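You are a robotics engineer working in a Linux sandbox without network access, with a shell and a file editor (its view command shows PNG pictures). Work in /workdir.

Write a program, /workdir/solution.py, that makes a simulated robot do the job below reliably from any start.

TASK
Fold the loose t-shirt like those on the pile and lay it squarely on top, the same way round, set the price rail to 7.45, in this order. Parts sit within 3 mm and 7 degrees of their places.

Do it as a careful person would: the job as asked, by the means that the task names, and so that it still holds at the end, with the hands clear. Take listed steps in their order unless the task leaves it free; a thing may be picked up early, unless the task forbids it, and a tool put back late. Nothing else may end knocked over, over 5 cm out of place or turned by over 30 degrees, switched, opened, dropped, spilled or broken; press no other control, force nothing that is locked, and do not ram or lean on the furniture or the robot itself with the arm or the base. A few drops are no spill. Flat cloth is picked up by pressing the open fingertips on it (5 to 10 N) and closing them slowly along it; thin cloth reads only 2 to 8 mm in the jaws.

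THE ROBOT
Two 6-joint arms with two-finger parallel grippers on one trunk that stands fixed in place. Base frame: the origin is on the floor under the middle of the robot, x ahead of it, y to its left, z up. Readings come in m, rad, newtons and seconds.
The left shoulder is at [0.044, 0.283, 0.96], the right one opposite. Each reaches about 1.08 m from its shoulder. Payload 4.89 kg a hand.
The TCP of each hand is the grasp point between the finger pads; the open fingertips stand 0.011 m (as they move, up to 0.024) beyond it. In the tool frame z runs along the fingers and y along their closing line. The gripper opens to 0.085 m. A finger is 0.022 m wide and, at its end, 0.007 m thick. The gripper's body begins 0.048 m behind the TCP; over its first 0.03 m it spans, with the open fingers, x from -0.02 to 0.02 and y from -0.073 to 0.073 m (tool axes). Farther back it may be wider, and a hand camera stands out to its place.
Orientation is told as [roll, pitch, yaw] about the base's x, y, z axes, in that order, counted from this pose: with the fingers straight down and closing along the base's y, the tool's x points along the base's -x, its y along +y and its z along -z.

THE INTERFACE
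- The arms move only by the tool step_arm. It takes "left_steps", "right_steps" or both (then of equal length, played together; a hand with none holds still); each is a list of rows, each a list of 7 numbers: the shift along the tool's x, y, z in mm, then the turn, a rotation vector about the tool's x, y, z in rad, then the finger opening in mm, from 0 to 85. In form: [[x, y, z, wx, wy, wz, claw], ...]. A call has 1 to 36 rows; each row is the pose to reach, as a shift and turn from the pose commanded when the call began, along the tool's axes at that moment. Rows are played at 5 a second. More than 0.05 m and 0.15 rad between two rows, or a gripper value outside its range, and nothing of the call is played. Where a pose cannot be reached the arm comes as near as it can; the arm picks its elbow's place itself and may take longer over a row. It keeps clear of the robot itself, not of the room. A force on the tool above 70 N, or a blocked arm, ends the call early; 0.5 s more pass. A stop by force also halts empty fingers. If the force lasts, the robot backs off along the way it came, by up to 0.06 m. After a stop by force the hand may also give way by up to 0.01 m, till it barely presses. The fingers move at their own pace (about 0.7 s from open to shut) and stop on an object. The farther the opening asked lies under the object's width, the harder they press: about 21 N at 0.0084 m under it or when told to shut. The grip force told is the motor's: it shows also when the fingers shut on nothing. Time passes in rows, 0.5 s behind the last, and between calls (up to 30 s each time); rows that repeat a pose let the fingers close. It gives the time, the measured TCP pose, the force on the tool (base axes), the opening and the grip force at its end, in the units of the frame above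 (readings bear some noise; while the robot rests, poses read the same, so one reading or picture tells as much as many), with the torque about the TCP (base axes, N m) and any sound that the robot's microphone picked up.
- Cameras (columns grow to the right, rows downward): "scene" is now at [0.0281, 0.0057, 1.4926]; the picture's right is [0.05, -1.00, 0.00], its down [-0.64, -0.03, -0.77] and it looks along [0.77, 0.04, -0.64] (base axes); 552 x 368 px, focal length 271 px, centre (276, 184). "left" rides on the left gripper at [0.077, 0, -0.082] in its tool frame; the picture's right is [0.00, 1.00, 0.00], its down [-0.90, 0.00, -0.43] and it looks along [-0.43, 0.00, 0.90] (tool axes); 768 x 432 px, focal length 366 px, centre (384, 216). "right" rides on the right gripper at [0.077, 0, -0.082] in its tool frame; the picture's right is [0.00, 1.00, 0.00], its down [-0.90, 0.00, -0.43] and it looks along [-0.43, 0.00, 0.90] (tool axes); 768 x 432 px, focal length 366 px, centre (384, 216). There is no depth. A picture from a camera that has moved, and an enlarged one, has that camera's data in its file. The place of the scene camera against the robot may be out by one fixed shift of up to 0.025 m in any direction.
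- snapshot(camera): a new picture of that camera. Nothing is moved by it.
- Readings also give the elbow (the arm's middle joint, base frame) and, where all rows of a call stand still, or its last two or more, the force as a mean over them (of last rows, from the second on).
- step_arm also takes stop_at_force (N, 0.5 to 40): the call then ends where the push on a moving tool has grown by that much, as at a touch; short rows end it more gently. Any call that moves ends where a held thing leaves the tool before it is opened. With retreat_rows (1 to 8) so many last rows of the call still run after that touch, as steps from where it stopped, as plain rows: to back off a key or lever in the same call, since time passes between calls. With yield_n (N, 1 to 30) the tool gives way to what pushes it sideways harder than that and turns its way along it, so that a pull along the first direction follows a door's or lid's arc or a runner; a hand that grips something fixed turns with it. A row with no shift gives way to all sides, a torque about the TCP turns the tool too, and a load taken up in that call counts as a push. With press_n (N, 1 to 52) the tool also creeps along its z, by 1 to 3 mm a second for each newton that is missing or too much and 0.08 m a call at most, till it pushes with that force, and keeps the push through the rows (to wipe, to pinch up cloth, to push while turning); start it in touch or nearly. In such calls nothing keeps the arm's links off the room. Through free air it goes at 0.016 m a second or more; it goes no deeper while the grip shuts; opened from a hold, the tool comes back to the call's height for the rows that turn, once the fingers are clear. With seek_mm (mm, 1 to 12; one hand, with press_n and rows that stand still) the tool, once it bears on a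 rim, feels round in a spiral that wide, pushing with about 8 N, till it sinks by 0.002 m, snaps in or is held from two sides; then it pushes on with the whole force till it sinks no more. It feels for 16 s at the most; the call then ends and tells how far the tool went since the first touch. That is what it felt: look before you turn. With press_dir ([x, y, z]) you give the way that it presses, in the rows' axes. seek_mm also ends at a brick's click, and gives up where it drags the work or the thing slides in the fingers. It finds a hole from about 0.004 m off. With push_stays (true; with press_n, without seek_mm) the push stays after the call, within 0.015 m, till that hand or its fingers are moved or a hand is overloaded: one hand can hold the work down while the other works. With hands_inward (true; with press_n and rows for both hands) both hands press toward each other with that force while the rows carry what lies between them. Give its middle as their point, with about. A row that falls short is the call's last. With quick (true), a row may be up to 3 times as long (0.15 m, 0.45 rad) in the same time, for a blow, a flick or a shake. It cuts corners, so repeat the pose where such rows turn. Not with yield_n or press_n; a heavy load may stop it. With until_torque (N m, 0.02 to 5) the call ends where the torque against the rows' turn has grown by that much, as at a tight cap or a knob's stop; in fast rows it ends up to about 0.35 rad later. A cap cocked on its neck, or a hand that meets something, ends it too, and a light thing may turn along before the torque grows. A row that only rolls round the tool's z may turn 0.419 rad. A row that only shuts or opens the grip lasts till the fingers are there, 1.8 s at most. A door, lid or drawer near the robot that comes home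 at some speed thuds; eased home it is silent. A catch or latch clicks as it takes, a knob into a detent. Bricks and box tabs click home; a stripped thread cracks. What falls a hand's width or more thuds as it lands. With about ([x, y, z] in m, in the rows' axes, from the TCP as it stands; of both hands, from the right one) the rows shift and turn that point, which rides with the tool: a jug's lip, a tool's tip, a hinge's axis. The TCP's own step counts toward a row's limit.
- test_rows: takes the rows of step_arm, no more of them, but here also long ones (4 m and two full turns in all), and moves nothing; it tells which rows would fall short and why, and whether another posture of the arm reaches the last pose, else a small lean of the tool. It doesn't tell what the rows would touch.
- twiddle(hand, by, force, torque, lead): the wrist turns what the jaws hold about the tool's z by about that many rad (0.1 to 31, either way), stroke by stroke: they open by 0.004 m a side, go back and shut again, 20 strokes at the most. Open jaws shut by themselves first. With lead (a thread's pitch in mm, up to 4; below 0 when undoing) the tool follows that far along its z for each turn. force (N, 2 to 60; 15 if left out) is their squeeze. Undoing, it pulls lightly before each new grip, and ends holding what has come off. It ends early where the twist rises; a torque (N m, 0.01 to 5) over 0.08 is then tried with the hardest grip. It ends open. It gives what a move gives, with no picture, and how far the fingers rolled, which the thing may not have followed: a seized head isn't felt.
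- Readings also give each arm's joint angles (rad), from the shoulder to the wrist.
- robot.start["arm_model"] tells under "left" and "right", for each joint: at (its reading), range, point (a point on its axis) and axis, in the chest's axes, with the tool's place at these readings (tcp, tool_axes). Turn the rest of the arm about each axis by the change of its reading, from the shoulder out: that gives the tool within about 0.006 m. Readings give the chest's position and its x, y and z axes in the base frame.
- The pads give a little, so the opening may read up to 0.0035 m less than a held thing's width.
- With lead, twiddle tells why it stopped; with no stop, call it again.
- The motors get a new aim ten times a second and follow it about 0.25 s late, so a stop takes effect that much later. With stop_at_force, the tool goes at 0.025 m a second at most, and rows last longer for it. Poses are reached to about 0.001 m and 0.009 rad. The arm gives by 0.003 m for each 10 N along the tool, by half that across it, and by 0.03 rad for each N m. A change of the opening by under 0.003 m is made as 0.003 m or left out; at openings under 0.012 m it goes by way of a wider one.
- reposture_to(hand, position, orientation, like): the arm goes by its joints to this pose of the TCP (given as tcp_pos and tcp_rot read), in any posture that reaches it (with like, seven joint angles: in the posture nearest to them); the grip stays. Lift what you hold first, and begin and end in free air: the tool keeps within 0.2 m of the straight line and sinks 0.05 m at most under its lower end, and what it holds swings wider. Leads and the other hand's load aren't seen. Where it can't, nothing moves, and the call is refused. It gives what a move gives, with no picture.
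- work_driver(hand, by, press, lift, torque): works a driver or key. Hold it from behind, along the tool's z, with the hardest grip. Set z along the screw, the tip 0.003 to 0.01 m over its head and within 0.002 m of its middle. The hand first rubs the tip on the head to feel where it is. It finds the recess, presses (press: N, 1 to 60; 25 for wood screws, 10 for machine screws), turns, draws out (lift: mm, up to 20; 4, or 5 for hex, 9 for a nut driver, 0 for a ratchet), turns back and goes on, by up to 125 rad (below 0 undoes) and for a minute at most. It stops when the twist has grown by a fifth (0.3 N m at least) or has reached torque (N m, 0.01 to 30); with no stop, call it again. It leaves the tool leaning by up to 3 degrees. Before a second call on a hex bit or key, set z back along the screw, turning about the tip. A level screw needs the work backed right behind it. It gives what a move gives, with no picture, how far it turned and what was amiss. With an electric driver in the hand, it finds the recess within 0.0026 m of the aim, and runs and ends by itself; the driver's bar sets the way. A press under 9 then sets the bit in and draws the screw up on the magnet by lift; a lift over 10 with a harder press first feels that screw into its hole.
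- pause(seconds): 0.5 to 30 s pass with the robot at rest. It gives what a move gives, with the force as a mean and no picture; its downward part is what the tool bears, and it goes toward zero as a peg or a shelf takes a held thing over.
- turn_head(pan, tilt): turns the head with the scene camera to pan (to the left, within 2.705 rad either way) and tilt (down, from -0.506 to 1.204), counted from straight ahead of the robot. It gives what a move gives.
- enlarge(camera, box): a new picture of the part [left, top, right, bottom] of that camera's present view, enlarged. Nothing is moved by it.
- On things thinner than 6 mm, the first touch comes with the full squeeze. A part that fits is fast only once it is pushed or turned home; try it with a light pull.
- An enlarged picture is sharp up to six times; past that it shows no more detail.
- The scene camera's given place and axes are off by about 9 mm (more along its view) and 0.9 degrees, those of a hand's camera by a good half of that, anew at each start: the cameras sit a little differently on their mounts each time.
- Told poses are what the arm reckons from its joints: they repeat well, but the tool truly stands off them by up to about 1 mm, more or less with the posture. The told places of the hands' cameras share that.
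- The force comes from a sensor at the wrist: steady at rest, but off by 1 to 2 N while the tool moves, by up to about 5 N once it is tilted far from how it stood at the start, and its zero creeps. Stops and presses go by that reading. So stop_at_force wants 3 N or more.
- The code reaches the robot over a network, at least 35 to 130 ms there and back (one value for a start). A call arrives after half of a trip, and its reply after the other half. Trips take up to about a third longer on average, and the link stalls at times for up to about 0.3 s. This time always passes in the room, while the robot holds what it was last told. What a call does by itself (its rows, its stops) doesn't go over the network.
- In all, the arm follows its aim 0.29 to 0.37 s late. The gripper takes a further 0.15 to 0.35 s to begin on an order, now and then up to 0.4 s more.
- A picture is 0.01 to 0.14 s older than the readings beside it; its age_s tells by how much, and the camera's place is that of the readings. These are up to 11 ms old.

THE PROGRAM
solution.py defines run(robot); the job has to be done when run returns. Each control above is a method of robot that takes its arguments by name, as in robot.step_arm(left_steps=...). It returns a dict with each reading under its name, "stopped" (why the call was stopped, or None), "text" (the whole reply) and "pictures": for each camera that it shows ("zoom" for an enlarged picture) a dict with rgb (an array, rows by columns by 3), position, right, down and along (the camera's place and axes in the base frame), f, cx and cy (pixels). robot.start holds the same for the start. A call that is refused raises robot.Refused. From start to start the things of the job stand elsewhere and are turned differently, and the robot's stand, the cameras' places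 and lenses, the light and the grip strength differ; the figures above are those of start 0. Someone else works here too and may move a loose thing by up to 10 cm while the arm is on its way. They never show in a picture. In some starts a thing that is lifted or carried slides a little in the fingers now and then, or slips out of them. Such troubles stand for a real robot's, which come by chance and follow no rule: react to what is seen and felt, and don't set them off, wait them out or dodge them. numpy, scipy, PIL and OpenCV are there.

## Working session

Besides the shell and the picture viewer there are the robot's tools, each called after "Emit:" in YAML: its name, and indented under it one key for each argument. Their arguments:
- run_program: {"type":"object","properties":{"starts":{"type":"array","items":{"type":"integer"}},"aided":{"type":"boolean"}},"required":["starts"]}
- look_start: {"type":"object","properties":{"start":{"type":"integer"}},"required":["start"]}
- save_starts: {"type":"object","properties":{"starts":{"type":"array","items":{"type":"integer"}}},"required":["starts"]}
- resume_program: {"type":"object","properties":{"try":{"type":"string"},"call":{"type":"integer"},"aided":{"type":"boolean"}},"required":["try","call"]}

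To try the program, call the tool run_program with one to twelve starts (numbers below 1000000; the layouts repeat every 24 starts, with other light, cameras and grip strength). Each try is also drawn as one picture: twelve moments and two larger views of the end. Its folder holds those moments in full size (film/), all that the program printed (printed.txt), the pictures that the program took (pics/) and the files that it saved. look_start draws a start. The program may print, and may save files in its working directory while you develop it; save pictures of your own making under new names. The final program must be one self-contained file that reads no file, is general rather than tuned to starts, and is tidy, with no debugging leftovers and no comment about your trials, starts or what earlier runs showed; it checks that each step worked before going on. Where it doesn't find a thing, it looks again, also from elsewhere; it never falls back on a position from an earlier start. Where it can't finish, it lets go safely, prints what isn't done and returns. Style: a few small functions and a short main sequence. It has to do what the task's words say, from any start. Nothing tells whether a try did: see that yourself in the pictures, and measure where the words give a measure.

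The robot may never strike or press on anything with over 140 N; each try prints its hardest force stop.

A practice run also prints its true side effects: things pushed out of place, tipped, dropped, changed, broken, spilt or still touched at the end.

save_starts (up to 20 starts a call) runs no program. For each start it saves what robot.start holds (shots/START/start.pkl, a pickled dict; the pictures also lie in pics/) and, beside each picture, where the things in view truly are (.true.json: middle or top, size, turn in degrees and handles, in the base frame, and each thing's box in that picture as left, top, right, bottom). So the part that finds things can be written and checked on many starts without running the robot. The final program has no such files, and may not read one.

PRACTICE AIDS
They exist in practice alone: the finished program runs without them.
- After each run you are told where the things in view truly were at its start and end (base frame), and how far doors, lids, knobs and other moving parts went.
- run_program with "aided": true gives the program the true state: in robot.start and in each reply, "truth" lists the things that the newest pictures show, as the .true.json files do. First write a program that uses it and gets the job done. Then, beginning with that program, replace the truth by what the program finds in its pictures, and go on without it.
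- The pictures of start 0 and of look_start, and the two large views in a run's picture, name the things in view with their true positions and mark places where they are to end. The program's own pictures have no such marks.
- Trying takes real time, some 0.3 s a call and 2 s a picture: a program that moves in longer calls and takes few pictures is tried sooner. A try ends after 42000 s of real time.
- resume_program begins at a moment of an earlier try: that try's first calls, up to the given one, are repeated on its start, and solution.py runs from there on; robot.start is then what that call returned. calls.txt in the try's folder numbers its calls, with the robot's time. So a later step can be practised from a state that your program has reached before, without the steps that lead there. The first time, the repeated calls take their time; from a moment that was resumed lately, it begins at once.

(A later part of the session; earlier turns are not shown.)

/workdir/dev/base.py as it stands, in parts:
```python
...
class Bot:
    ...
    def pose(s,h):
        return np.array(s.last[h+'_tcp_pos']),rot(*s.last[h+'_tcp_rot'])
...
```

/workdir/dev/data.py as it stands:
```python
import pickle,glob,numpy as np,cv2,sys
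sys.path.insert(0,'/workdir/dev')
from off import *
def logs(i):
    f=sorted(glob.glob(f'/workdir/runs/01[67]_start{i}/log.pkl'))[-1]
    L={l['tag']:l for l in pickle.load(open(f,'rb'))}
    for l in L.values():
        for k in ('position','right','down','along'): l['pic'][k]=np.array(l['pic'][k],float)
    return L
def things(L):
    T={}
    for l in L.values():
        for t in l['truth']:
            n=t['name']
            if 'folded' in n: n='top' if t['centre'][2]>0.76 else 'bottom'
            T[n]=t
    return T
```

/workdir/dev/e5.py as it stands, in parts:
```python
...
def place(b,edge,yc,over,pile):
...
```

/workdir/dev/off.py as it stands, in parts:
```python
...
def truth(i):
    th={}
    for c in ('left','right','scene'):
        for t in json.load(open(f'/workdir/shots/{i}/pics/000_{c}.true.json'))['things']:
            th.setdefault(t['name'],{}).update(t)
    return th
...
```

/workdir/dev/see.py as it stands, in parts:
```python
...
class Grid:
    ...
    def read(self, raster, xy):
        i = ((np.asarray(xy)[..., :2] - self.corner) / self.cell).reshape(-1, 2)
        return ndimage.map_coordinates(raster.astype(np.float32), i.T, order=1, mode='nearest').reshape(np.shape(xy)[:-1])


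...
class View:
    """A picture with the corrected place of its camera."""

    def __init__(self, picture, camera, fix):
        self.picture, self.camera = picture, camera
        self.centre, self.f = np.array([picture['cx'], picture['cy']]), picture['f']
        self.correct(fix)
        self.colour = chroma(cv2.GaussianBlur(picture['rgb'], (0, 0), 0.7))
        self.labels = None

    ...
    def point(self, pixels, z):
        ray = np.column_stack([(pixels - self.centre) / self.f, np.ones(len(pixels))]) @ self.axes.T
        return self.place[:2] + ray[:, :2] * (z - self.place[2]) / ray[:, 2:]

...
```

View /workdir/pics/m.png

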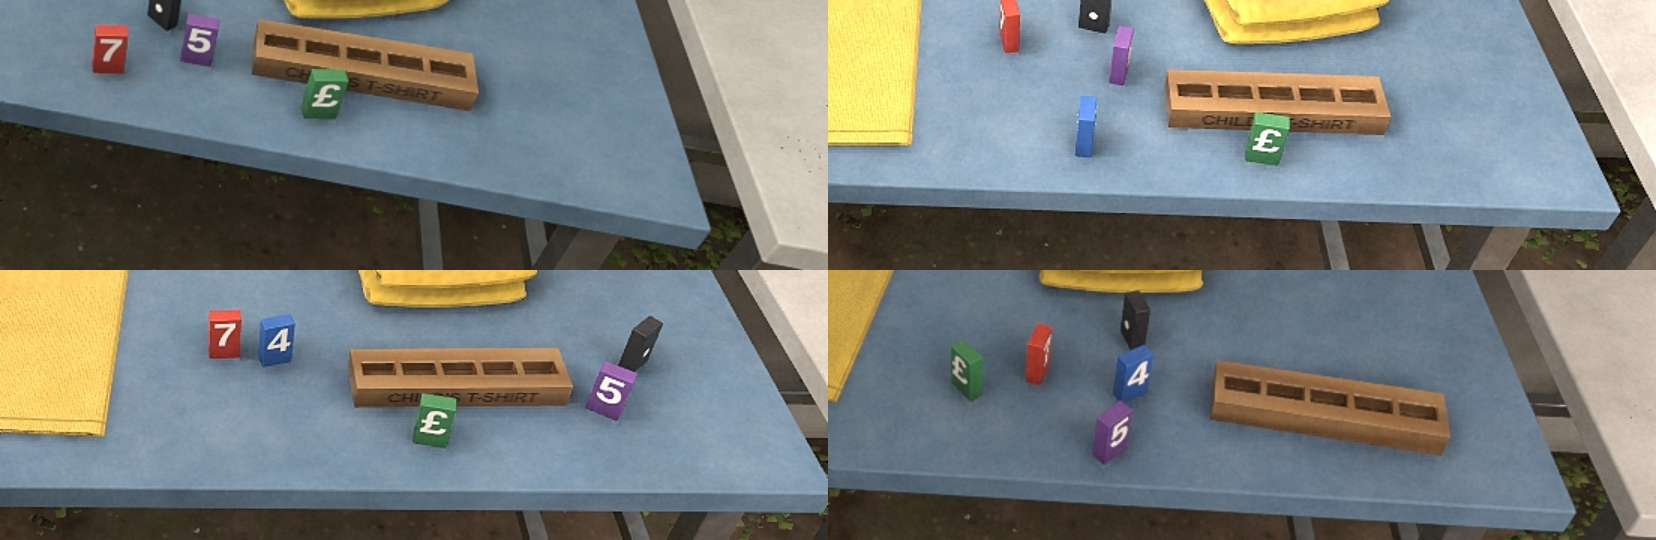

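```bash
cd /workdir; mv runs/017_start0 runs/017x_start0; python3 - <<'E'
import sys; sys.path.insert(0,'dev')
from data import *
print([(i,truth(i)['price rail']['yaw']) for i in range(24)])
print(truth(1)['price rail'],truth(1)['red seven tile'])
L=logs(1)
cv2.imwrite('pics/m.png',np.hstack([L['v4']['pic']['rgb'],L['rail0']['pic']['rgb']])[:,:,::-1])
E
```

```text
[(0, -89.0), (1, 82.0), (2, -97.0), (3, -90.0), (4, -87.0), (5, -89.0), (6, -90.0), (7, -93.0), (8, -90.0), (9, -87.0), (10, -90.0), (11, -92.0), (12, -90.0), (13, -90.0), (14, -90.0), (15, -86.0), (16, -86.0), (17, -93.0), (18, -82.0), (19, -96.0), (20, -92.0), (21, -90.0), (22, -83.0), (23, -87.0)]
{'name': 'price rail', 'centre': [0.69, -0.257, 0.753], 'size': [0.2, 0.052, 0.026], 'yaw': 82.0, 'tilt': 0, 'foot_top_z': [0.74, 0.766], 'box': [329, 196, 378, 215]} {'name': 'red seven tile', 'centre': [0.726, 0.003, 0.766], 'size': [0.03, 0.015, 0.052], 'yaw': 164.0, 'tilt': 0, 'foot_top_z': [0.74, 0.792], 'box': [291, 188, 297, 201]}
```

View /workdir/pics/m.png

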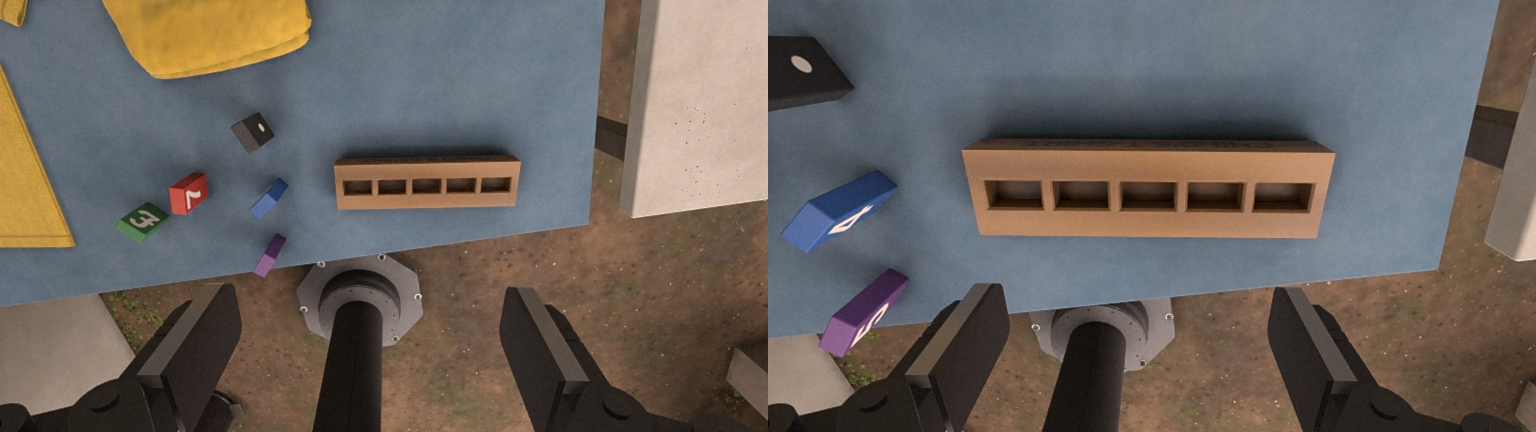

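View /workdir/runs/016_start1/film.png

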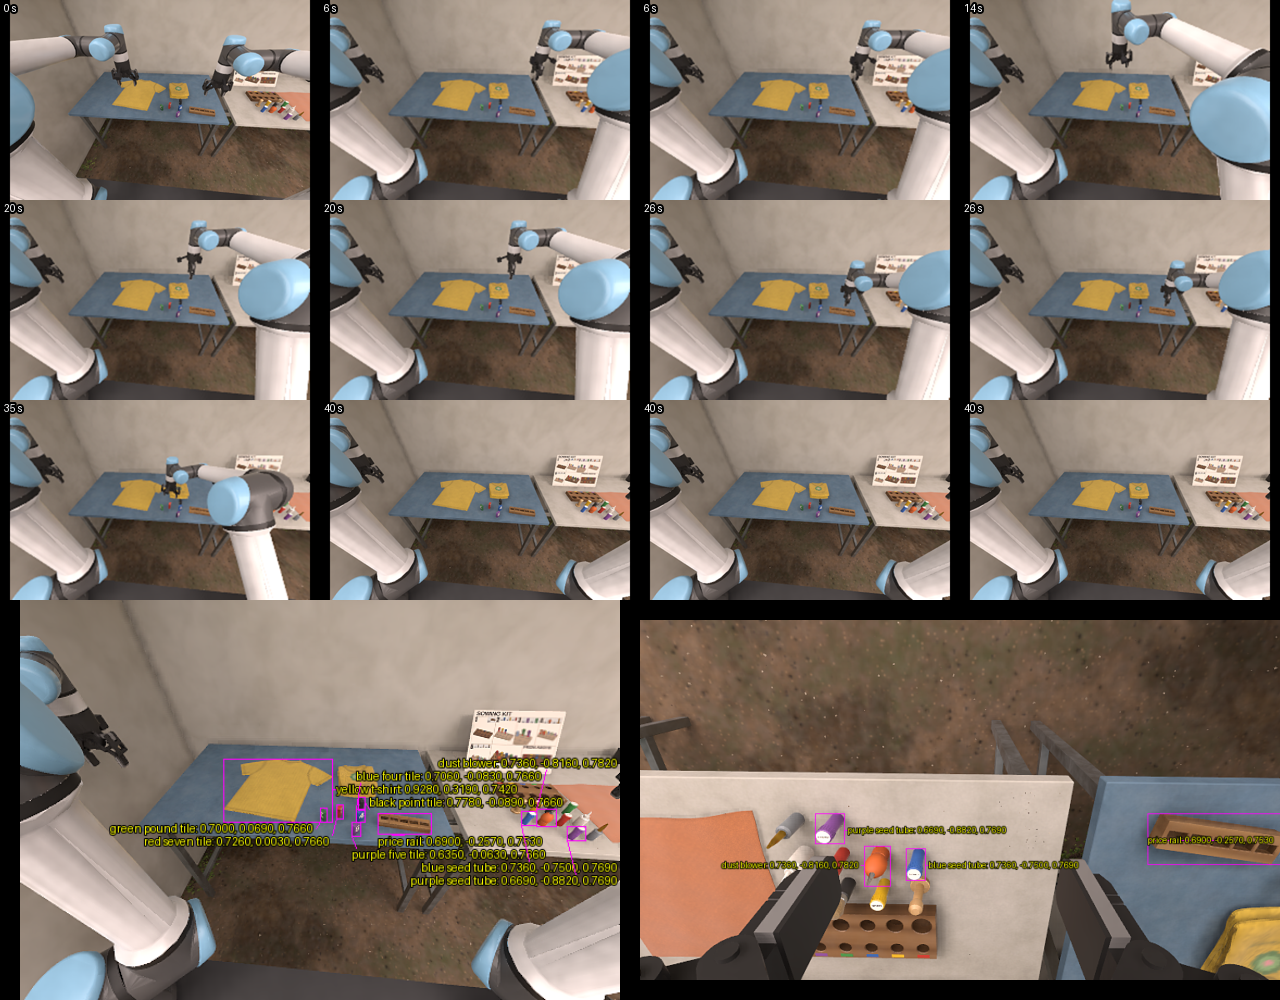

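```bash
mkdir -p /workdir/src; cd /workdir/src; cat > a_motion.py <<'E'
"""Fold the loose t-shirt, lay it on the pile and set the price rail to 7.45.

Points are in the robot's base frame, except that heights count from the table top.
"""
from collections import namedtuple

import cv2
import numpy as np
from numpy import radians
from scipy import ndimage
from scipy.optimize import least_squares
from scipy.spatial.transform import Rotation


class Failed(Exception):
    """A step could not be done."""


# ---------------------------------------------------------------- geometry

UP = np.array([0.0, 0.0, 1.0])
SIDES = {'left': 1, 'right': -1}
ARM_BASE = {'left': np.array([0.06, 0.42]), 'right': np.array([0.06, -0.42])}
SHOULDER_HEIGHT = 0.96
FINGERS_DOWN = np.diag([-1.0, 1.0, -1.0])
FINGERTIP = 0.0235  # how far the shut fingertips stand beyond the TCP


def about(axis, angle):
    return Rotation.from_euler(axis, angle).as_matrix()


def wrapped(angle, period=2 * np.pi):
    return (angle + period / 2) % period - period / 2


def bearing(vector):
    return np.arctan2(vector[1], vector[0])


def aim(heading=0.0, pitch=0.0, roll=0.0, spin=0.0):
    """Tool axes: fingers down and spun, then tipped leftward by roll and forward by pitch."""
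    return about('z', heading) @ about('y', -pitch) @ about('x', roll) @ about('z', spin) @ FINGERS_DOWN


class Place:
    """A level frame on the table: u runs ahead along its angle, v to the left."""

    def __init__(self, xy, angle):
        self.xy, self.angle = np.array(xy[:2], float), angle
        self.u, self.v = about('z', angle).T[:2]

    def __call__(self, u=0.0, v=0.0, height=0.0):
        return np.array([*self.xy, height]) + u * self.u + v * self.v

    def points(self, local):
        return local @ np.array([self.u, self.v, UP]) + self()

    def toward(self, other, share):
        return Place(self.xy + share * (other.xy - self.xy), self.angle + share * (other.angle - self.angle))

    def near(self, other, distance, degrees):
        return np.linalg.norm(self.xy - other.xy) < distance and abs(self.angle - other.angle) < radians(degrees)


def placed(point, at, angle):
    """The place, turned by angle, whose own point (u, v) lies at the given spot."""
    return Place(np.array(at) - Place((0, 0), angle)(*point)[:2], angle)


class Pose(namedtuple('Pose', 'tip axes opening')):
    """A hand: where its fingertips are when shut, its tool axes and its opening in mm."""

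    def moved(self, by):
        return self._replace(tip=self.tip + by)

    def opened(self, opening):
        return self._replace(opening=opening)

    @property
    def tcp(self):
        return self.tip - FINGERTIP * self.axes[:, 2]


def touching(point, axes, opening=0):
    """The pose in which the lowest edge of the fingertips is at the point."""
    edge = 0.010 * np.clip(-3 * axes[2, 0], -1, 1)
    drawn_back = 0.0125 * (opening / 85) ** 2
    return Pose(point + axes @ [-edge, 0, drawn_back], axes, opening)


# ---------------------------------------------------------------- moving the arms

def tilt_and_yaw(hand, pose):
    """The tool's tilt and its yaw, the latter within the range of the last joint."""
    fingers = pose.axes[:, 2]
    tilt = np.cross(-UP, fingers)
    tilt *= np.arccos(np.clip(-fingers[2], -1, 1)) / (np.linalg.norm(tilt) + 1e-12)
    level = Rotation.from_rotvec(-tilt).as_matrix() @ pose.axes @ FINGERS_DOWN
    outward = bearing(pose.tip[:2] - ARM_BASE[hand])
    return np.array([*tilt[:2], outward + wrapped(bearing(level[:, 0]) - outward)])


def blend(hand, a, b, share):
    x, y, yaw = (1 - share) * tilt_and_yaw(hand, a) + share * tilt_and_yaw(hand, b)
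    axes = Rotation.from_rotvec([x, y, 0]).as_matrix() @ aim(yaw)
    return Pose(a.tip + share * (b.tip - a.tip), axes, a.opening + share * (b.opening - a.opening))


class Arms:
    """Plays poses on the two arms and keeps track of where they are."""

    def __init__(self, robot, table):
        self.robot, self.table, self.reply = robot, table, robot.start
        self.pose = {hand: self.measured(hand, min(85, self.width(hand))) for hand in SIDES}

    def width(self, hand):
        return 1000 * self.reply[hand + '_width']

    def measured(self, hand, opening=0):
        axes = Rotation.from_euler('xyz', self.reply[hand + '_tcp_rot']).as_matrix() @ FINGERS_DOWN
        return Pose(self.reply[hand + '_tcp_pos'] + FINGERTIP * axes[:, 2] - self.table * UP, axes, opening)

    def reaches(self, hand, pose):
        """Whether the pose leaves the elbow a little bent."""
        fingers = pose.axes[:, 2]
        wrist = pose.tcp - 0.242 * fingers - [*ARM_BASE[hand], SHOULDER_HEIGHT - self.table]
        out = np.linalg.norm(wrist[:2])
        plane = bearing(wrist) + SIDES[hand] * np.arcsin(0.134 / out)
        link = np.array([-fingers[2], fingers[:2] @ [np.cos(plane), np.sin(plane)]])
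        return np.linalg.norm([np.sqrt(out ** 2 - 0.134 ** 2), wrist[2]] - 0.1 * link / np.linalg.norm(link)) < 0.798

    def least_pitch(self, hand, points, heading, least=0, most=38):
        """The smallest pitch that brings all points within reach, or None."""
        for pitch in radians(np.arange(least, most + 1)):
            if all(self.reaches(hand, touching(p, aim(heading, pitch))) for p in points):
                return pitch
        return None

    def go(self, stops, step=0.045, **options):
        """Takes the hands through the stops (each a dict of poses by hand); tells whether they arrived."""
        now = {hand: self.pose[hand] for stop in stops for hand in stop}
        rows = []
        for stop in stops:
            goal = {**now, **stop}
            count = 1 + int(max(max(np.linalg.norm(goal[h].tcp - now[h].tcp) / step,
                                    np.linalg.norm(tilt_and_yaw(h, goal[h]) - tilt_and_yaw(h, now[h])) / 0.14) for h in now))
            rows += [{h: blend(h, now[h], goal[h], i / count) for h in now} for i in range(1, count + 1)]
            now = goal
        return all(self.play(rows[i:i + 36], **options) for i in range(0, len(rows), 36))

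    def move(self, hand, *poses, **options):
        return self.go([{hand: pose} for pose in poses], **options)

    def play(self, rows, **options):
        steps = {}
        for hand in rows[0]:
            start = self.pose[hand]
            steps[hand + '_steps'] = [[*(1000 * start.axes.T @ (row[hand].tcp - start.tcp)).tolist(),
                                       *Rotation.from_matrix(start.axes.T @ row[hand].axes).as_rotvec().tolist(),
                                       float(row[hand].opening)] for row in rows]
        self.reply = self.robot.step_arm(**steps, **options)
        arrived = not self.reply['stopped']
        for hand, goal in rows[-1].items():
            actual = self.measured(hand, goal.opening)
            miss = np.linalg.norm(actual.tip - goal.tip)
            arrived = arrived and miss < (0.04 if 'press_n' in options else 0.015)
            self.pose[hand] = goal if arrived and 'press_n' not in options else actual
        return arrived

    def lift(self, height=0.12, hands=SIDES):
        """Raises those of the hands that are lower than the height."""
        low = {h: self.pose[h].moved((height - self.pose[h].tip[2]) * UP) for h in hands if self.pose[h].tip[2] < height}
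        return not low or self.go([low])

    def let_go(self, hands=SIDES):
        self.go([{h: self.pose[h].opened(max(30, self.width(h) + 12)if self.pose[h].opening < 20 else self.pose[h].opening) for h in hands}] * 3)
        self.lift(hands=hands)

    def park(self):
        """Takes both hands out of the scene camera's view of the table."""
        self.lift()
        self.go([{hand: Pose(np.array([0.57, y, 0.26]), aim(), self.pose[hand].opening)
                  for hand, y in (('left', 0.68), ('right', -0.58))}])


def shifted(poses, by):
    return {hand: pose.moved(by) for hand, pose in poses.items()}


def opened(poses, opening):
    return {hand: pose.opened(opening) for hand, pose in poses.items()}


E
cat > b_vision.py <<'E'
# ---------------------------------------------------------------- pictures

# Colours as (log R/G, log B/G, log brightness), counted from the table's colour; each lit and in shade.
COLOURS = {'table': [(0, 0, 0), (0, 0, -0.5)], 'yellow': [(0.36, -0.87, 0.07), (0.45, -1.1, -0.5)],
           'wood': [(0.44, -0.48, 0), (0.6, -0.6, -0.7)], 'green': [(-0.25, -0.5, -0.06), (-0.4, -0.55, -0.7)],
           'red': [(0.96, -0.26, -0.06), (1.2, -0.2, -0.7)], 'blue': [(-0.16, 0.3, 0.04), (-0.3, 0.4, -0.6)],
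           'purple': [(0.5, 0.33, 0.08), (0.55, 0.4, -0.6)], 'black': [(0.21, -0.12, -0.45), (0.2, -0.1, -1.2)],
           'white': [(0.2, -0.13, 0.4), (0.2, -0.13, 0.1)]}
CELL = 0.002
RASTER = np.stack(np.meshgrid(np.arange(0.5, 1.4, CELL), np.arange(-0.7, 0.85, CELL), 0, indexing='ij'), -1)[:, :, 0]
DIRECTIONS = np.array([[np.cos(a), np.sin(a)] for a in radians(np.arange(0, 360, 7.5))])


class View:
    """A picture with the corrected place of its camera."""

    def __init__(self, picture, camera, table, error):
        self.picture, self.camera, self.table = picture, camera, table
        self.middle, self.focal = np.array([picture['cx'], picture['cy']]), picture['f']
        self.correct(error)
        light = np.log(cv2.GaussianBlur(picture['rgb'], (0, 0), 0.7).astype(np.float32) + 4)
        red, green, blue = np.moveaxis(light, -1, 0)
        self.shade = light.mean(-1)
        colour = np.stack([red - green, blue - green, self.shade], -1)
        bluish = colour[(blue - red > 0.14) & (blue - red < 0.5) & (self.shade > 4.2)]
        weight = np.array([1, 1, 0.3])
        kinds = np.concatenate(list(COLOURS.values())) * weight
        colour = (colour - np.median(bluish[::5], 0)) * weight
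        self.labels = np.argmax(colour @ kinds.T - (kinds ** 2).sum(1) / 2, -1) // 2

    def correct(self, error):
        axes = np.column_stack([self.picture[k] for k in ('right', 'down', 'along')])
        self.place = self.picture['position'] + axes @ error[:3] - self.table * UP
        self.axes = axes @ Rotation.from_rotvec(error[3:]).as_matrix()

    def pixels(self, points):
        ray = (points - self.place) @ self.axes
        return self.middle + self.focal * ray[..., :2] / np.maximum(ray[..., 2:], 0.01)

    def points(self, pixels, height=0.0):
        ray = np.column_stack([(pixels - self.middle) / self.focal, np.ones(len(pixels))]) @ self.axes.T
        return self.place + ray * (height - self.place[2]) / ray[:, 2:]

    def sample(self, image, points):
        at = (self.pixels(points) - 0.5).astype(np.float32)
        return cv2.remap(image.astype(np.float32), at[..., 0], at[..., 1], cv2.INTER_LINEAR)

    def mask(self, colour):
        return self.labels == list(COLOURS).index(colour)

    def covered_by(self, points):
        hull = cv2.convexHull(np.clip(self.pixels(points), -2e4, 2e4).astype(np.int32))
        return cv2.fillConvexPoly(np.zeros(self.labels.shape, np.uint8), hull, 1) > 0


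def blobs(mask, neck=2, least=60):
    """The pixels of each patch of the mask; patches that touch by a thin neck are told apart."""
    cores, count = ndimage.label(ndimage.binary_erosion(mask, iterations=neck))
    if not count:
        return []
    distance, nearest = ndimage.distance_transform_edt(cores == 0, return_indices=True)
    owner = cores[tuple(nearest)] * (mask & (distance < 2.5 * neck))
    sizes = np.bincount(owner.ravel())
    return [np.argwhere(owner == k)[:, ::-1] + 0.5 for k in 1 + np.argsort(-sizes[1:])[:8] if sizes[k] >= least]


def prism(outline, low, high):
    return np.array([(u, v, h) for u, v in outline for h in (low, high)])


def block(length, width, low, high):
    return prism([(a * length / 2, b * width / 2) for a in (-1, 1) for b in (-1, 1)], low, high)


def fit(view, pixels, shape, angles):
    """Places a shape so that its outline in the view hugs the pixels; gives the misfit (m) and the place."""
    extent = (pixels @ DIRECTIONS.T).max(0) + 0.3
    middle = view.points(pixels.mean(0, keepdims=True), shape[:, 2].mean())[0]
    size = np.linalg.norm(middle - view.place) / view.focal

    def gaps(x):
        return (view.pixels(Place(x[:2], x[2]).points(shape)) @ DIRECTIONS.T).max(0) - extent

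    fits = [least_squares(gaps, [*placed(shape.mean(0)[:2], middle[:2], a).xy, a], loss='soft_l1', x_scale=[1, 1, 20])
            for a in angles]
    best = min(fits, key=lambda f: f.cost)
    return size * np.abs(best.fun).mean(), Place(best.x[:2], best.x[2])


# ---------------------------------------------------------------- calibrating the cameras

def bare_table(view):
    return view.sample(view.mask('table'), RASTER) > 0.5


def mottling(view):
    """The fine pattern of the bare table top from above, and where it is seen."""
    bare = cv2.erode(bare_table(view).astype(np.float32), np.ones((7, 7)))
    shade = view.sample(view.shade, RASTER) * bare
    fine, coarse = (cv2.GaussianBlur(shade, (0, 0), s) / (cv2.GaussianBlur(bare, (0, 0), s) + 1e-6) for s in (1, 5))
    return np.clip(fine - coarse, -0.02, 0.02) * bare, bare


def same_spots(first, second, reach, size=48):
    """Pairs of points at which two rasters of mottling show the same patch of table."""
    both, pairs = first[1] * second[1] > 0, []
    for i in range(reach, both.shape[0] - size - reach, size // 2):
        for j in range(reach, both.shape[1] - size - reach, size // 2):
            patch = np.s_[i:i + size, j:j + size]
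            if both[patch].mean() < 0.6:
                continue
            around = second[0][i - reach:i + size + reach, j - reach:j + size + reach]
            score = cv2.matchTemplate(around, first[0][patch], cv2.TM_CCOEFF_NORMED)
            p, q = np.unravel_index(score.argmax(), score.shape)
            if score[p, q] > 0.5 and 0 < p < 2 * reach and 0 < q < 2 * reach:
                peak = [(a - c) / (2 * (a - 2 * b + c)) for a, b, c in (score[p - 1:p + 2, q], score[p, q - 1:q + 2])]
                here = RASTER[patch][both[patch]].mean(0)
                pairs.append([here, here + CELL * np.array([p + peak[0] - reach, q + peak[1] - reach, 0])])
    return np.array(pairs).reshape(-1, 2, 3)


def calibrate(views):
    """The errors of the camera mounts that make all views agree on the table top, or None."""
    spread = np.repeat([0.005, 0.009, 0.02, 0.016], 3)
    x = np.zeros(12)

    def disagreement(x):
        for view in views:
            view.correct(x[:6] if view.camera == 'right' else x[6:])
        return np.concatenate([x / spread] + [1000 * (a.points(p) - b.points(q))[:, :2].ravel() for a, p, b, q in links])

    for reach in (36, 4):
        rasters, links = [mottling(view) for view in views], []
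        for i, a in enumerate(views):
            for j, b in enumerate(views[:i]):
                pairs = same_spots(rasters[i], rasters[j], reach)
                links.append((a, a.pixels(pairs[:, 0]), b, b.pixels(pairs[:, 1])))
        for loss in ('soft_l1', 'cauchy'):
            x = least_squares(disagreement, x, loss=loss, x_scale=spread).x
        disagreement(x)
    if min(sum(len(p) for a, p, b, _ in links if (a.camera == b.camera) == same) for same in (True, False)) < 30:
        return None
    return {'right': x[:6], 'scene': x[6:]}


def table_edges(views):
    """The x of the table's near edge and the y of its right edge, from views taken over the table."""
    top = ndimage.binary_opening(sum(bare_table(view) for view in views) > 0, iterations=2)
    parts = ndimage.label(top)[0]
    top = parts == 1 + np.bincount(parts.ravel())[1:].argmax()
    near = RASTER[top.argmax(0)[top.any(0)], 0, 0]
    right = RASTER[0, top.argmax(1)[top.any(1)], 1]
    return [np.median(edge[edge < np.percentile(edge, 15) + 0.008]) - CELL / 2 for edge in (near, right)]


E
cd ..; cat > dev/t3.py <<'E'
import sys,time; sys.path.insert(0,'dev')
from data import *
exec(open('src/a_motion.py').read()+open('src/b_vision.py').read())
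np.set_printoptions(precision=1,suppress=True,linewidth=220)
TILES={'green':'green pound tile','red':'red seven tile','black':'black point tile','blue':'blue four tile','purple':'purple five tile'}
HALF=[(0,0.1665),(0.249,0.204),(0.340,0.259),(0.408,0.138),(0.45,0.052)]
OPEN=prism(HALF+[(u,-v) for u,v in HALF],0.001,0.003)
cal={}
for i in range(12):
    L=logs(i); T=things(L)
    V={t:View(L[t]['pic'],'scene' if t[0]=='z' else 'right',0.74,np.zeros(6)) for t in ('v1','v2','v3','v5','zl','zr')}
    E=calibrate(list(V.values())); ed=table_edges([V['v2'],V['v3']]); cal[i]=(E,ed); out=['%.4f %.3f'%tuple(ed)]
    top=np.array([[x,y,0] for x in (ed[0],1.25) for y in (ed[1],0.7)])
    def err(m,p,t,per=180): return '%.1f:%s %.0f'%(m*1000,(p.xy-t['centre'][:2])*1000,wrapped(np.degrees(p.angle)-t['yaw'],per))
    for tag,c,n,sh in [('tile','red',TILES['red'],block(.03,.015,0,.052)),('rail0','wood','price rail',block(.2,.052,0,.026)),('zr','wood','price rail',block(.2,.052,0,.026)),('zr','yellow','top',block(.189,.229,0.006,.036))]:
        v=V.get(tag) or View(L[tag]['pic'],'right',0.74,E['right'])
        m,p=min((fit(v,b,sh,radians([0,45,90,135])) for b in blobs(v.mask(c)&v.covered_by(top))),key=lambda r:r[0]); out.append(err(m,p,T[n]))
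    v=V['zl']; m,p=fit(v,blobs(v.mask('yellow'),3)[0],OPEN,[0]); oc=np.array(T['yellow t-shirt']['own_corners'])[:,:2]
    out.append('%.1f %s %s'%(m*1000,(p(0,-0.1665)[:2]-oc[0])*1000,(p(.34,.259)[:2]-oc[2])*1000))
    print(i,*out,sep=' | ')
    out=[]
    for tag in ('v1','zr'):
      v=V[tag]
      for c,n in TILES.items():
        F=[fit(v,b,block(.03,.015,0,.052),radians([0,45,90,135])) for b in blobs(v.mask(c)&v.covered_by(top),1,40)]
        if not F: out.append('none'); continue
        m,p=min(F,key=lambda r:r[0]); out.append('%.1f:%.0f/%.0f'%(m*1000,np.linalg.norm(p.xy-T[n]['centre'][:2])*1000,wrapped(np.degrees(p.angle)-T[n]['yaw'],180)))
    print('    ',*out)
pickle.dump(cal,open('dev/cal.pkl','wb'))
E
time python3 dev/t3.py
```

```text
0 | 0.5970 -0.547 | 1.0:[-1.1  0.2] 0 | 1.1:[-0.  -0.2] -0 | 2.1:[ 0.  -0.8] 1 | 14.0:[8.4 3.6] -12 | 2.9 [ 3.8 -0.2] [-5.   7.9]
     1.7:1/-1 1.8:1/-0 2.8:0/7 2.4:1/14 1.1:0/-1 1.6:1/-6 1.1:1/-3 1.7:1/-15 1.0:1/1 0.9:0/1
1 | 0.5990 -0.447 | 0.9:[-1.   0.5] -0 | 1.7:[-1.4  0.5] 0 | 2.1:[1.1 0.4] 1 | 13.2:[9.7 3.2] -6 | 3.7 [ 4.5 -1.7] [-1.6  8.1]
     2.1:1/-1 1.4:1/3 2.2:1/-1 0.9:1/-1 1.2:1/1 1.4:1/-2 1.4:1/1 2.4:4/-5 0.8:0/2 0.9:1/1
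2 | 0.5990 -0.597 | 1.2:[-0.3  0.2] 1 | 1.3:[0.4 0.4] 0 | 2.3:[ 1.  -0.5] 2 | 13.3:[9.3 1.9] -5 | 3.3 [ 4.9 -0.9] [-2.5  7.1]
     2.4:0/1 1.6:1/-1 2.7:1/2 2.3:0/-1 1.4:0/1 5.1:9/-7 1.6:1/6 2.8:1/-20 1.1:1/1 1.0:1/4
3 | 0.6490 -0.447 | 0.9:[-0.4  0.2] 0 | 1.1:[ 0.8 -0.2] -0 | 2.4:[ 1.9 -0.3] 1 | 13.9:[10.2  0.8] 5 | 4.0 [ 5.6 -1.4] [-5.6 10. ]
     1.4:0/1 1.6:1/1 2.6:1/0 0.9:1/1 2.0:1/-1 1.1:2/-2 1.4:1/4 2.9:1/-28 1.4:2/-4 1.2:1/-3
4 | 0.5990 -0.549 | 0.7:[-1.1  0. ] 0 | 0.8:[0.8 1.1] -0 | 2.1:[ 0.8 -0.2] 1 | 13.5:[9.5 2. ] -5 | 3.6 [ 4.9 -1.7] [-3.9  6.7]
     1.3:1/-1 1.0:1/-1 1.8:0/-1 1.2:0/-1 0.9:0/1 1.0:0/2 0.9:1/1 3.5:1/-22 0.7:1/1 0.5:1/4
5 | 0.5990 -0.549 | 0.9:[-0.7  0.9] 0 | 1.1:[ 0.3 -0.1] -0 | 2.1:[ 1.5 -1.4] 1 | 13.0:[10.   1.2] -9 | 4.0 [ 5. -1.] [-0.3 12.9]
     1.5:0/-2 2.2:1/-4 2.6:163/11 1.4:1/-3 1.2:1/1 0.9:1/4 1.5:1/4 2.7:2/6 1.0:1/3 1.3:1/2
6 | 0.5990 -0.547 | 0.7:[-0.3 -0.5] -0 | 1.1:[ 0.7 -0.1] -0 | 3.3:[ 1.6 -1.4] 1 | 13.6:[9.9 1.4] -7 | 3.8 [ 6.1 -2.6] [-3.1  7.1]
     1.3:1/-1 1.2:0/0 4.7:503/-19 1.4:0/1 1.3:1/1 1.3:1/-3 1.2:1/1 2.8:1/3 1.2:0/2 1.8:0/1
7 | 0.5990 -0.449 | 1.1:[-0.   0.7] 0 | 1.5:[1.  0.8] -0 | 3.8:[3.  0.2] 0 | 14.0:[9.7 5.3] -4 | 3.7 [ 7.2 -1.8] [-2.7  7.8]
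     1.5:1/2 2.5:1/1 6.2:369/55 1.4:1/-3 2.4:1/-4 1.6:1/1 1.3:2/-3 2.2:2/2 1.4:1/4 1.0:2/-2
8 | 0.5990 -0.549 | 1.0:[ 0.1 -0.8] 0 | 1.0:[ 1.5 -0.7] -0 | 1.9:[ 1.7 -1.4] 1 | 13.5:[9.6 2.2] -9 | 3.3 [ 5.7 -2.8] [-4.9  5.4]
     1.4:2/-2 1.8:1/1 2.1:0/-7 1.3:1/5 1.3:1/2 1.1:2/6 1.7:1/-1 2.4:1/-16 1.0:1/3 1.3:1/1
9 | 0.5990 -0.449 | 1.1:[-0.6 -0.9] 0 | 1.3:[0.4 0. ] -0 | 2.2:[ 0.7 -0.7] 1 | 13.6:[10.   2.4] -5 | 3.6 [ 5.1 -0.6] [-2.5  7.5]
     1.4:0/-0 1.7:0/-2 2.8:0/-11 1.8:1/-1 0.9:0/0 0.8:1/-0 1.3:0/-6 2.4:0/10 1.1:1/2 1.0:0/-4
10 | 0.6490 -0.447 | 0.8:[0.1 0.3] -0 | 1.0:[1.2 0. ] 0 | 2.3:[ 1.4 -0.3] 1 | 13.6:[8.8 4.9] -10 | 3.6 [4.8 1.5] [-1.   9.7]
     1.2:1/2 1.9:1/-4 1.9:1/-1 2.2:1/-0 1.5:1/-2 1.2:1/5 1.6:1/3 2.1:0/-13 1.4:0/14 1.4:1/5
11 | 0.5990 -0.547 | 1.0:[ 0.7 -0.2] 0 | 0.9:[ 1.4 -0.2] -0 | 2.0:[ 1.8 -0.7] 1 | 13.4:[9.3 2.7] -10 | 2.9 [ 6.8 -2.7] [-2.8  6.1]
     0.9:1/-0 1.8:2/-2 2.6:232/84 0.7:1/0 1.0:1/0 1.4:1/-2 1.3:2/-4 2.8:1/20 0.9:1/-4 0.9:1/0
real	0m28.300s
user	0m34.519s
sys	0m1.373s
```

```bash
cd /workdir; ls; ls src dev; cat src/a_motion.py
```

```text
dev
pics
runs
shots
solution.py
src
start0
dev:
base.py
cal.pkl
data.py
e1.py
e10.py
e11.py
e2.py
e3.py
e4.py
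e5.py
e6.py
e7.py
e8.py
e9.py
f1.py
f2.py
kin.py
last.sh
mont.py
off.py
see.py
t1.py
t2.py
t3.py

src:
a_motion.py
b_vision.py
"""Fold the loose t-shirt, lay it on the pile and set the price rail to 7.45.

Points are in the robot's base frame, except that heights count from the table top.
"""
from collections import namedtuple

import cv2
import numpy as np
from numpy import radians
from scipy import ndimage
from scipy.optimize import least_squares
from scipy.spatial.transform import Rotation


class Failed(Exception):
    """A step could not be done."""


# ---------------------------------------------------------------- geometry

UP = np.array([0.0, 0.0, 1.0])
SIDES = {'left': 1, 'right': -1}
ARM_BASE = {'left': np.array([0.06, 0.42]), 'right': np.array([0.06, -0.42])}
SHOULDER_HEIGHT = 0.96
FINGERS_DOWN = np.diag([-1.0, 1.0, -1.0])
FINGERTIP = 0.0235  # how far the shut fingertips stand beyond the TCP


def about(axis, angle):
    return Rotation.from_euler(axis, angle).as_matrix()


def wrapped(angle, period=2 * np.pi):
    return (angle + period / 2) % period - period / 2


def bearing(vector):
    return np.arctan2(vector[1], vector[0])


def aim(heading=0.0, pitch=0.0, roll=0.0, spin=0.0):
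    """Tool axes: fingers down and spun, then tipped leftward by roll and forward by pitch."""
    return about('z', heading) @ about('y', -pitch) @ about('x', roll) @ about('z', spin) @ FINGERS_DOWN


class Place:
    """A level frame on the table: u runs ahead along its angle, v to the left."""

    def __init__(self, xy, angle):
        self.xy, self.angle = np.array(xy[:2], float), angle
        self.u, self.v = about('z', angle).T[:2]

    def __call__(self, u=0.0, v=0.0, height=0.0):
        return np.array([*self.xy, height]) + u * self.u + v * self.v

    def points(self, local):
        return local @ np.array([self.u, self.v, UP]) + self()

    def toward(self, other, share):
        return Place(self.xy + share * (other.xy - self.xy), self.angle + share * (other.angle - self.angle))

    def near(self, other, distance, degrees):
        return np.linalg.norm(self.xy - other.xy) < distance and abs(self.angle - other.angle) < radians(degrees)


def placed(point, at, angle):
    """The place, turned by angle, whose own point (u, v) lies at the given spot."""
    return Place(np.array(at) - Place((0, 0), angle)(*point)[:2], angle)


class Pose(namedtuple('Pose', 'tip axes opening')):
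    """A hand: where its fingertips are when shut, its tool axes and its opening in mm."""

    def moved(self, by):
        return self._replace(tip=self.tip + by)

    def opened(self, opening):
        return self._replace(opening=opening)

    @property
    def tcp(self):
        return self.tip - FINGERTIP * self.axes[:, 2]


def touching(point, axes, opening=0):
    """The pose in which the lowest edge of the fingertips is at the point."""
    edge = 0.010 * np.clip(-3 * axes[2, 0], -1, 1)
    drawn_back = 0.0125 * (opening / 85) ** 2
    return Pose(point + axes @ [-edge, 0, drawn_back], axes, opening)


# ---------------------------------------------------------------- moving the arms

def tilt_and_yaw(hand, pose):
    """The tool's tilt and its yaw, the latter within the range of the last joint."""
    fingers = pose.axes[:, 2]
    tilt = np.cross(-UP, fingers)
    tilt *= np.arccos(np.clip(-fingers[2], -1, 1)) / (np.linalg.norm(tilt) + 1e-12)
    level = Rotation.from_rotvec(-tilt).as_matrix() @ pose.axes @ FINGERS_DOWN
    outward = bearing(pose.tip[:2] - ARM_BASE[hand])
    return np.array([*tilt[:2], outward + wrapped(bearing(level[:, 0]) - outward)])


def blend(hand, a, b, share):
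    x, y, yaw = (1 - share) * tilt_and_yaw(hand, a) + share * tilt_and_yaw(hand, b)
    axes = Rotation.from_rotvec([x, y, 0]).as_matrix() @ aim(yaw)
    return Pose(a.tip + share * (b.tip - a.tip), axes, a.opening + share * (b.opening - a.opening))


class Arms:
    """Plays poses on the two arms and keeps track of where they are."""

    def __init__(self, robot, table):
        self.robot, self.table, self.reply = robot, table, robot.start
        self.pose = {hand: self.measured(hand, min(85, self.width(hand))) for hand in SIDES}

    def width(self, hand):
        return 1000 * self.reply[hand + '_width']

    def measured(self, hand, opening=0):
        axes = Rotation.from_euler('xyz', self.reply[hand + '_tcp_rot']).as_matrix() @ FINGERS_DOWN
        return Pose(self.reply[hand + '_tcp_pos'] + FINGERTIP * axes[:, 2] - self.table * UP, axes, opening)

    def reaches(self, hand, pose):
        """Whether the pose leaves the elbow a little bent."""
        fingers = pose.axes[:, 2]
        wrist = pose.tcp - 0.242 * fingers - [*ARM_BASE[hand], SHOULDER_HEIGHT - self.table]
        out = np.linalg.norm(wrist[:2])
        plane = bearing(wrist) + SIDES[hand] * np.arcsin(0.134 / out)
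        link = np.array([-fingers[2], fingers[:2] @ [np.cos(plane), np.sin(plane)]])
        return np.linalg.norm([np.sqrt(out ** 2 - 0.134 ** 2), wrist[2]] - 0.1 * link / np.linalg.norm(link)) < 0.798

    def least_pitch(self, hand, points, heading, least=0, most=38):
        """The smallest pitch that brings all points within reach, or None."""
        for pitch in radians(np.arange(least, most + 1)):
            if all(self.reaches(hand, touching(p, aim(heading, pitch))) for p in points):
                return pitch
        return None

    def go(self, stops, step=0.045, **options):
        """Takes the hands through the stops (each a dict of poses by hand); tells whether they arrived."""
        now = {hand: self.pose[hand] for stop in stops for hand in stop}
        rows = []
        for stop in stops:
            goal = {**now, **stop}
            count = 1 + int(max(max(np.linalg.norm(goal[h].tcp - now[h].tcp) / step,
                                    np.linalg.norm(tilt_and_yaw(h, goal[h]) - tilt_and_yaw(h, now[h])) / 0.14) for h in now))
            rows += [{h: blend(h, now[h], goal[h], i / count) for h in now} for i in range(1, count + 1)]
            now = goal
        return all(self.play(rows[i:i + 36], **options) for i in range(0, len(rows), 36))

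    def move(self, hand, *poses, **options):
        return self.go([{hand: pose} for pose in poses], **options)

    def play(self, rows, **options):
        steps = {}
        for hand in rows[0]:
            start = self.pose[hand]
            steps[hand + '_steps'] = [[*(1000 * start.axes.T @ (row[hand].tcp - start.tcp)).tolist(),
                                       *Rotation.from_matrix(start.axes.T @ row[hand].axes).as_rotvec().tolist(),
                                       float(row[hand].opening)] for row in rows]
        self.reply = self.robot.step_arm(**steps, **options)
        arrived = not self.reply['stopped']
        for hand, goal in rows[-1].items():
            actual = self.measured(hand, goal.opening)
            miss = np.linalg.norm(actual.tip - goal.tip)
            arrived = arrived and miss < (0.04 if 'press_n' in options else 0.015)
            self.pose[hand] = goal if arrived and 'press_n' not in options else actual
        return arrived

    def lift(self, height=0.12, hands=SIDES):
        """Raises those of the hands that are lower than the height."""
        low = {h: self.pose[h].moved((height - self.pose[h].tip[2]) * UP) for h in hands if self.pose[h].tip[2] < height}
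        return not low or self.go([low])

    def let_go(self, hands=SIDES):
        self.go([{h: self.pose[h].opened(max(30, self.width(h) + 12)if self.pose[h].opening < 20 else self.pose[h].opening) for h in hands}] * 3)
        self.lift(hands=hands)

    def park(self):
        """Takes both hands out of the scene camera's view of the table."""
        self.lift()
        self.go([{hand: Pose(np.array([0.57, y, 0.26]), aim(), self.pose[hand].opening)
                  for hand, y in (('left', 0.68), ('right', -0.58))}])


def shifted(poses, by):
    return {hand: pose.moved(by) for hand, pose in poses.items()}


def opened(poses, opening):
    return {hand: pose.opened(opening) for hand, pose in poses.items()}
```

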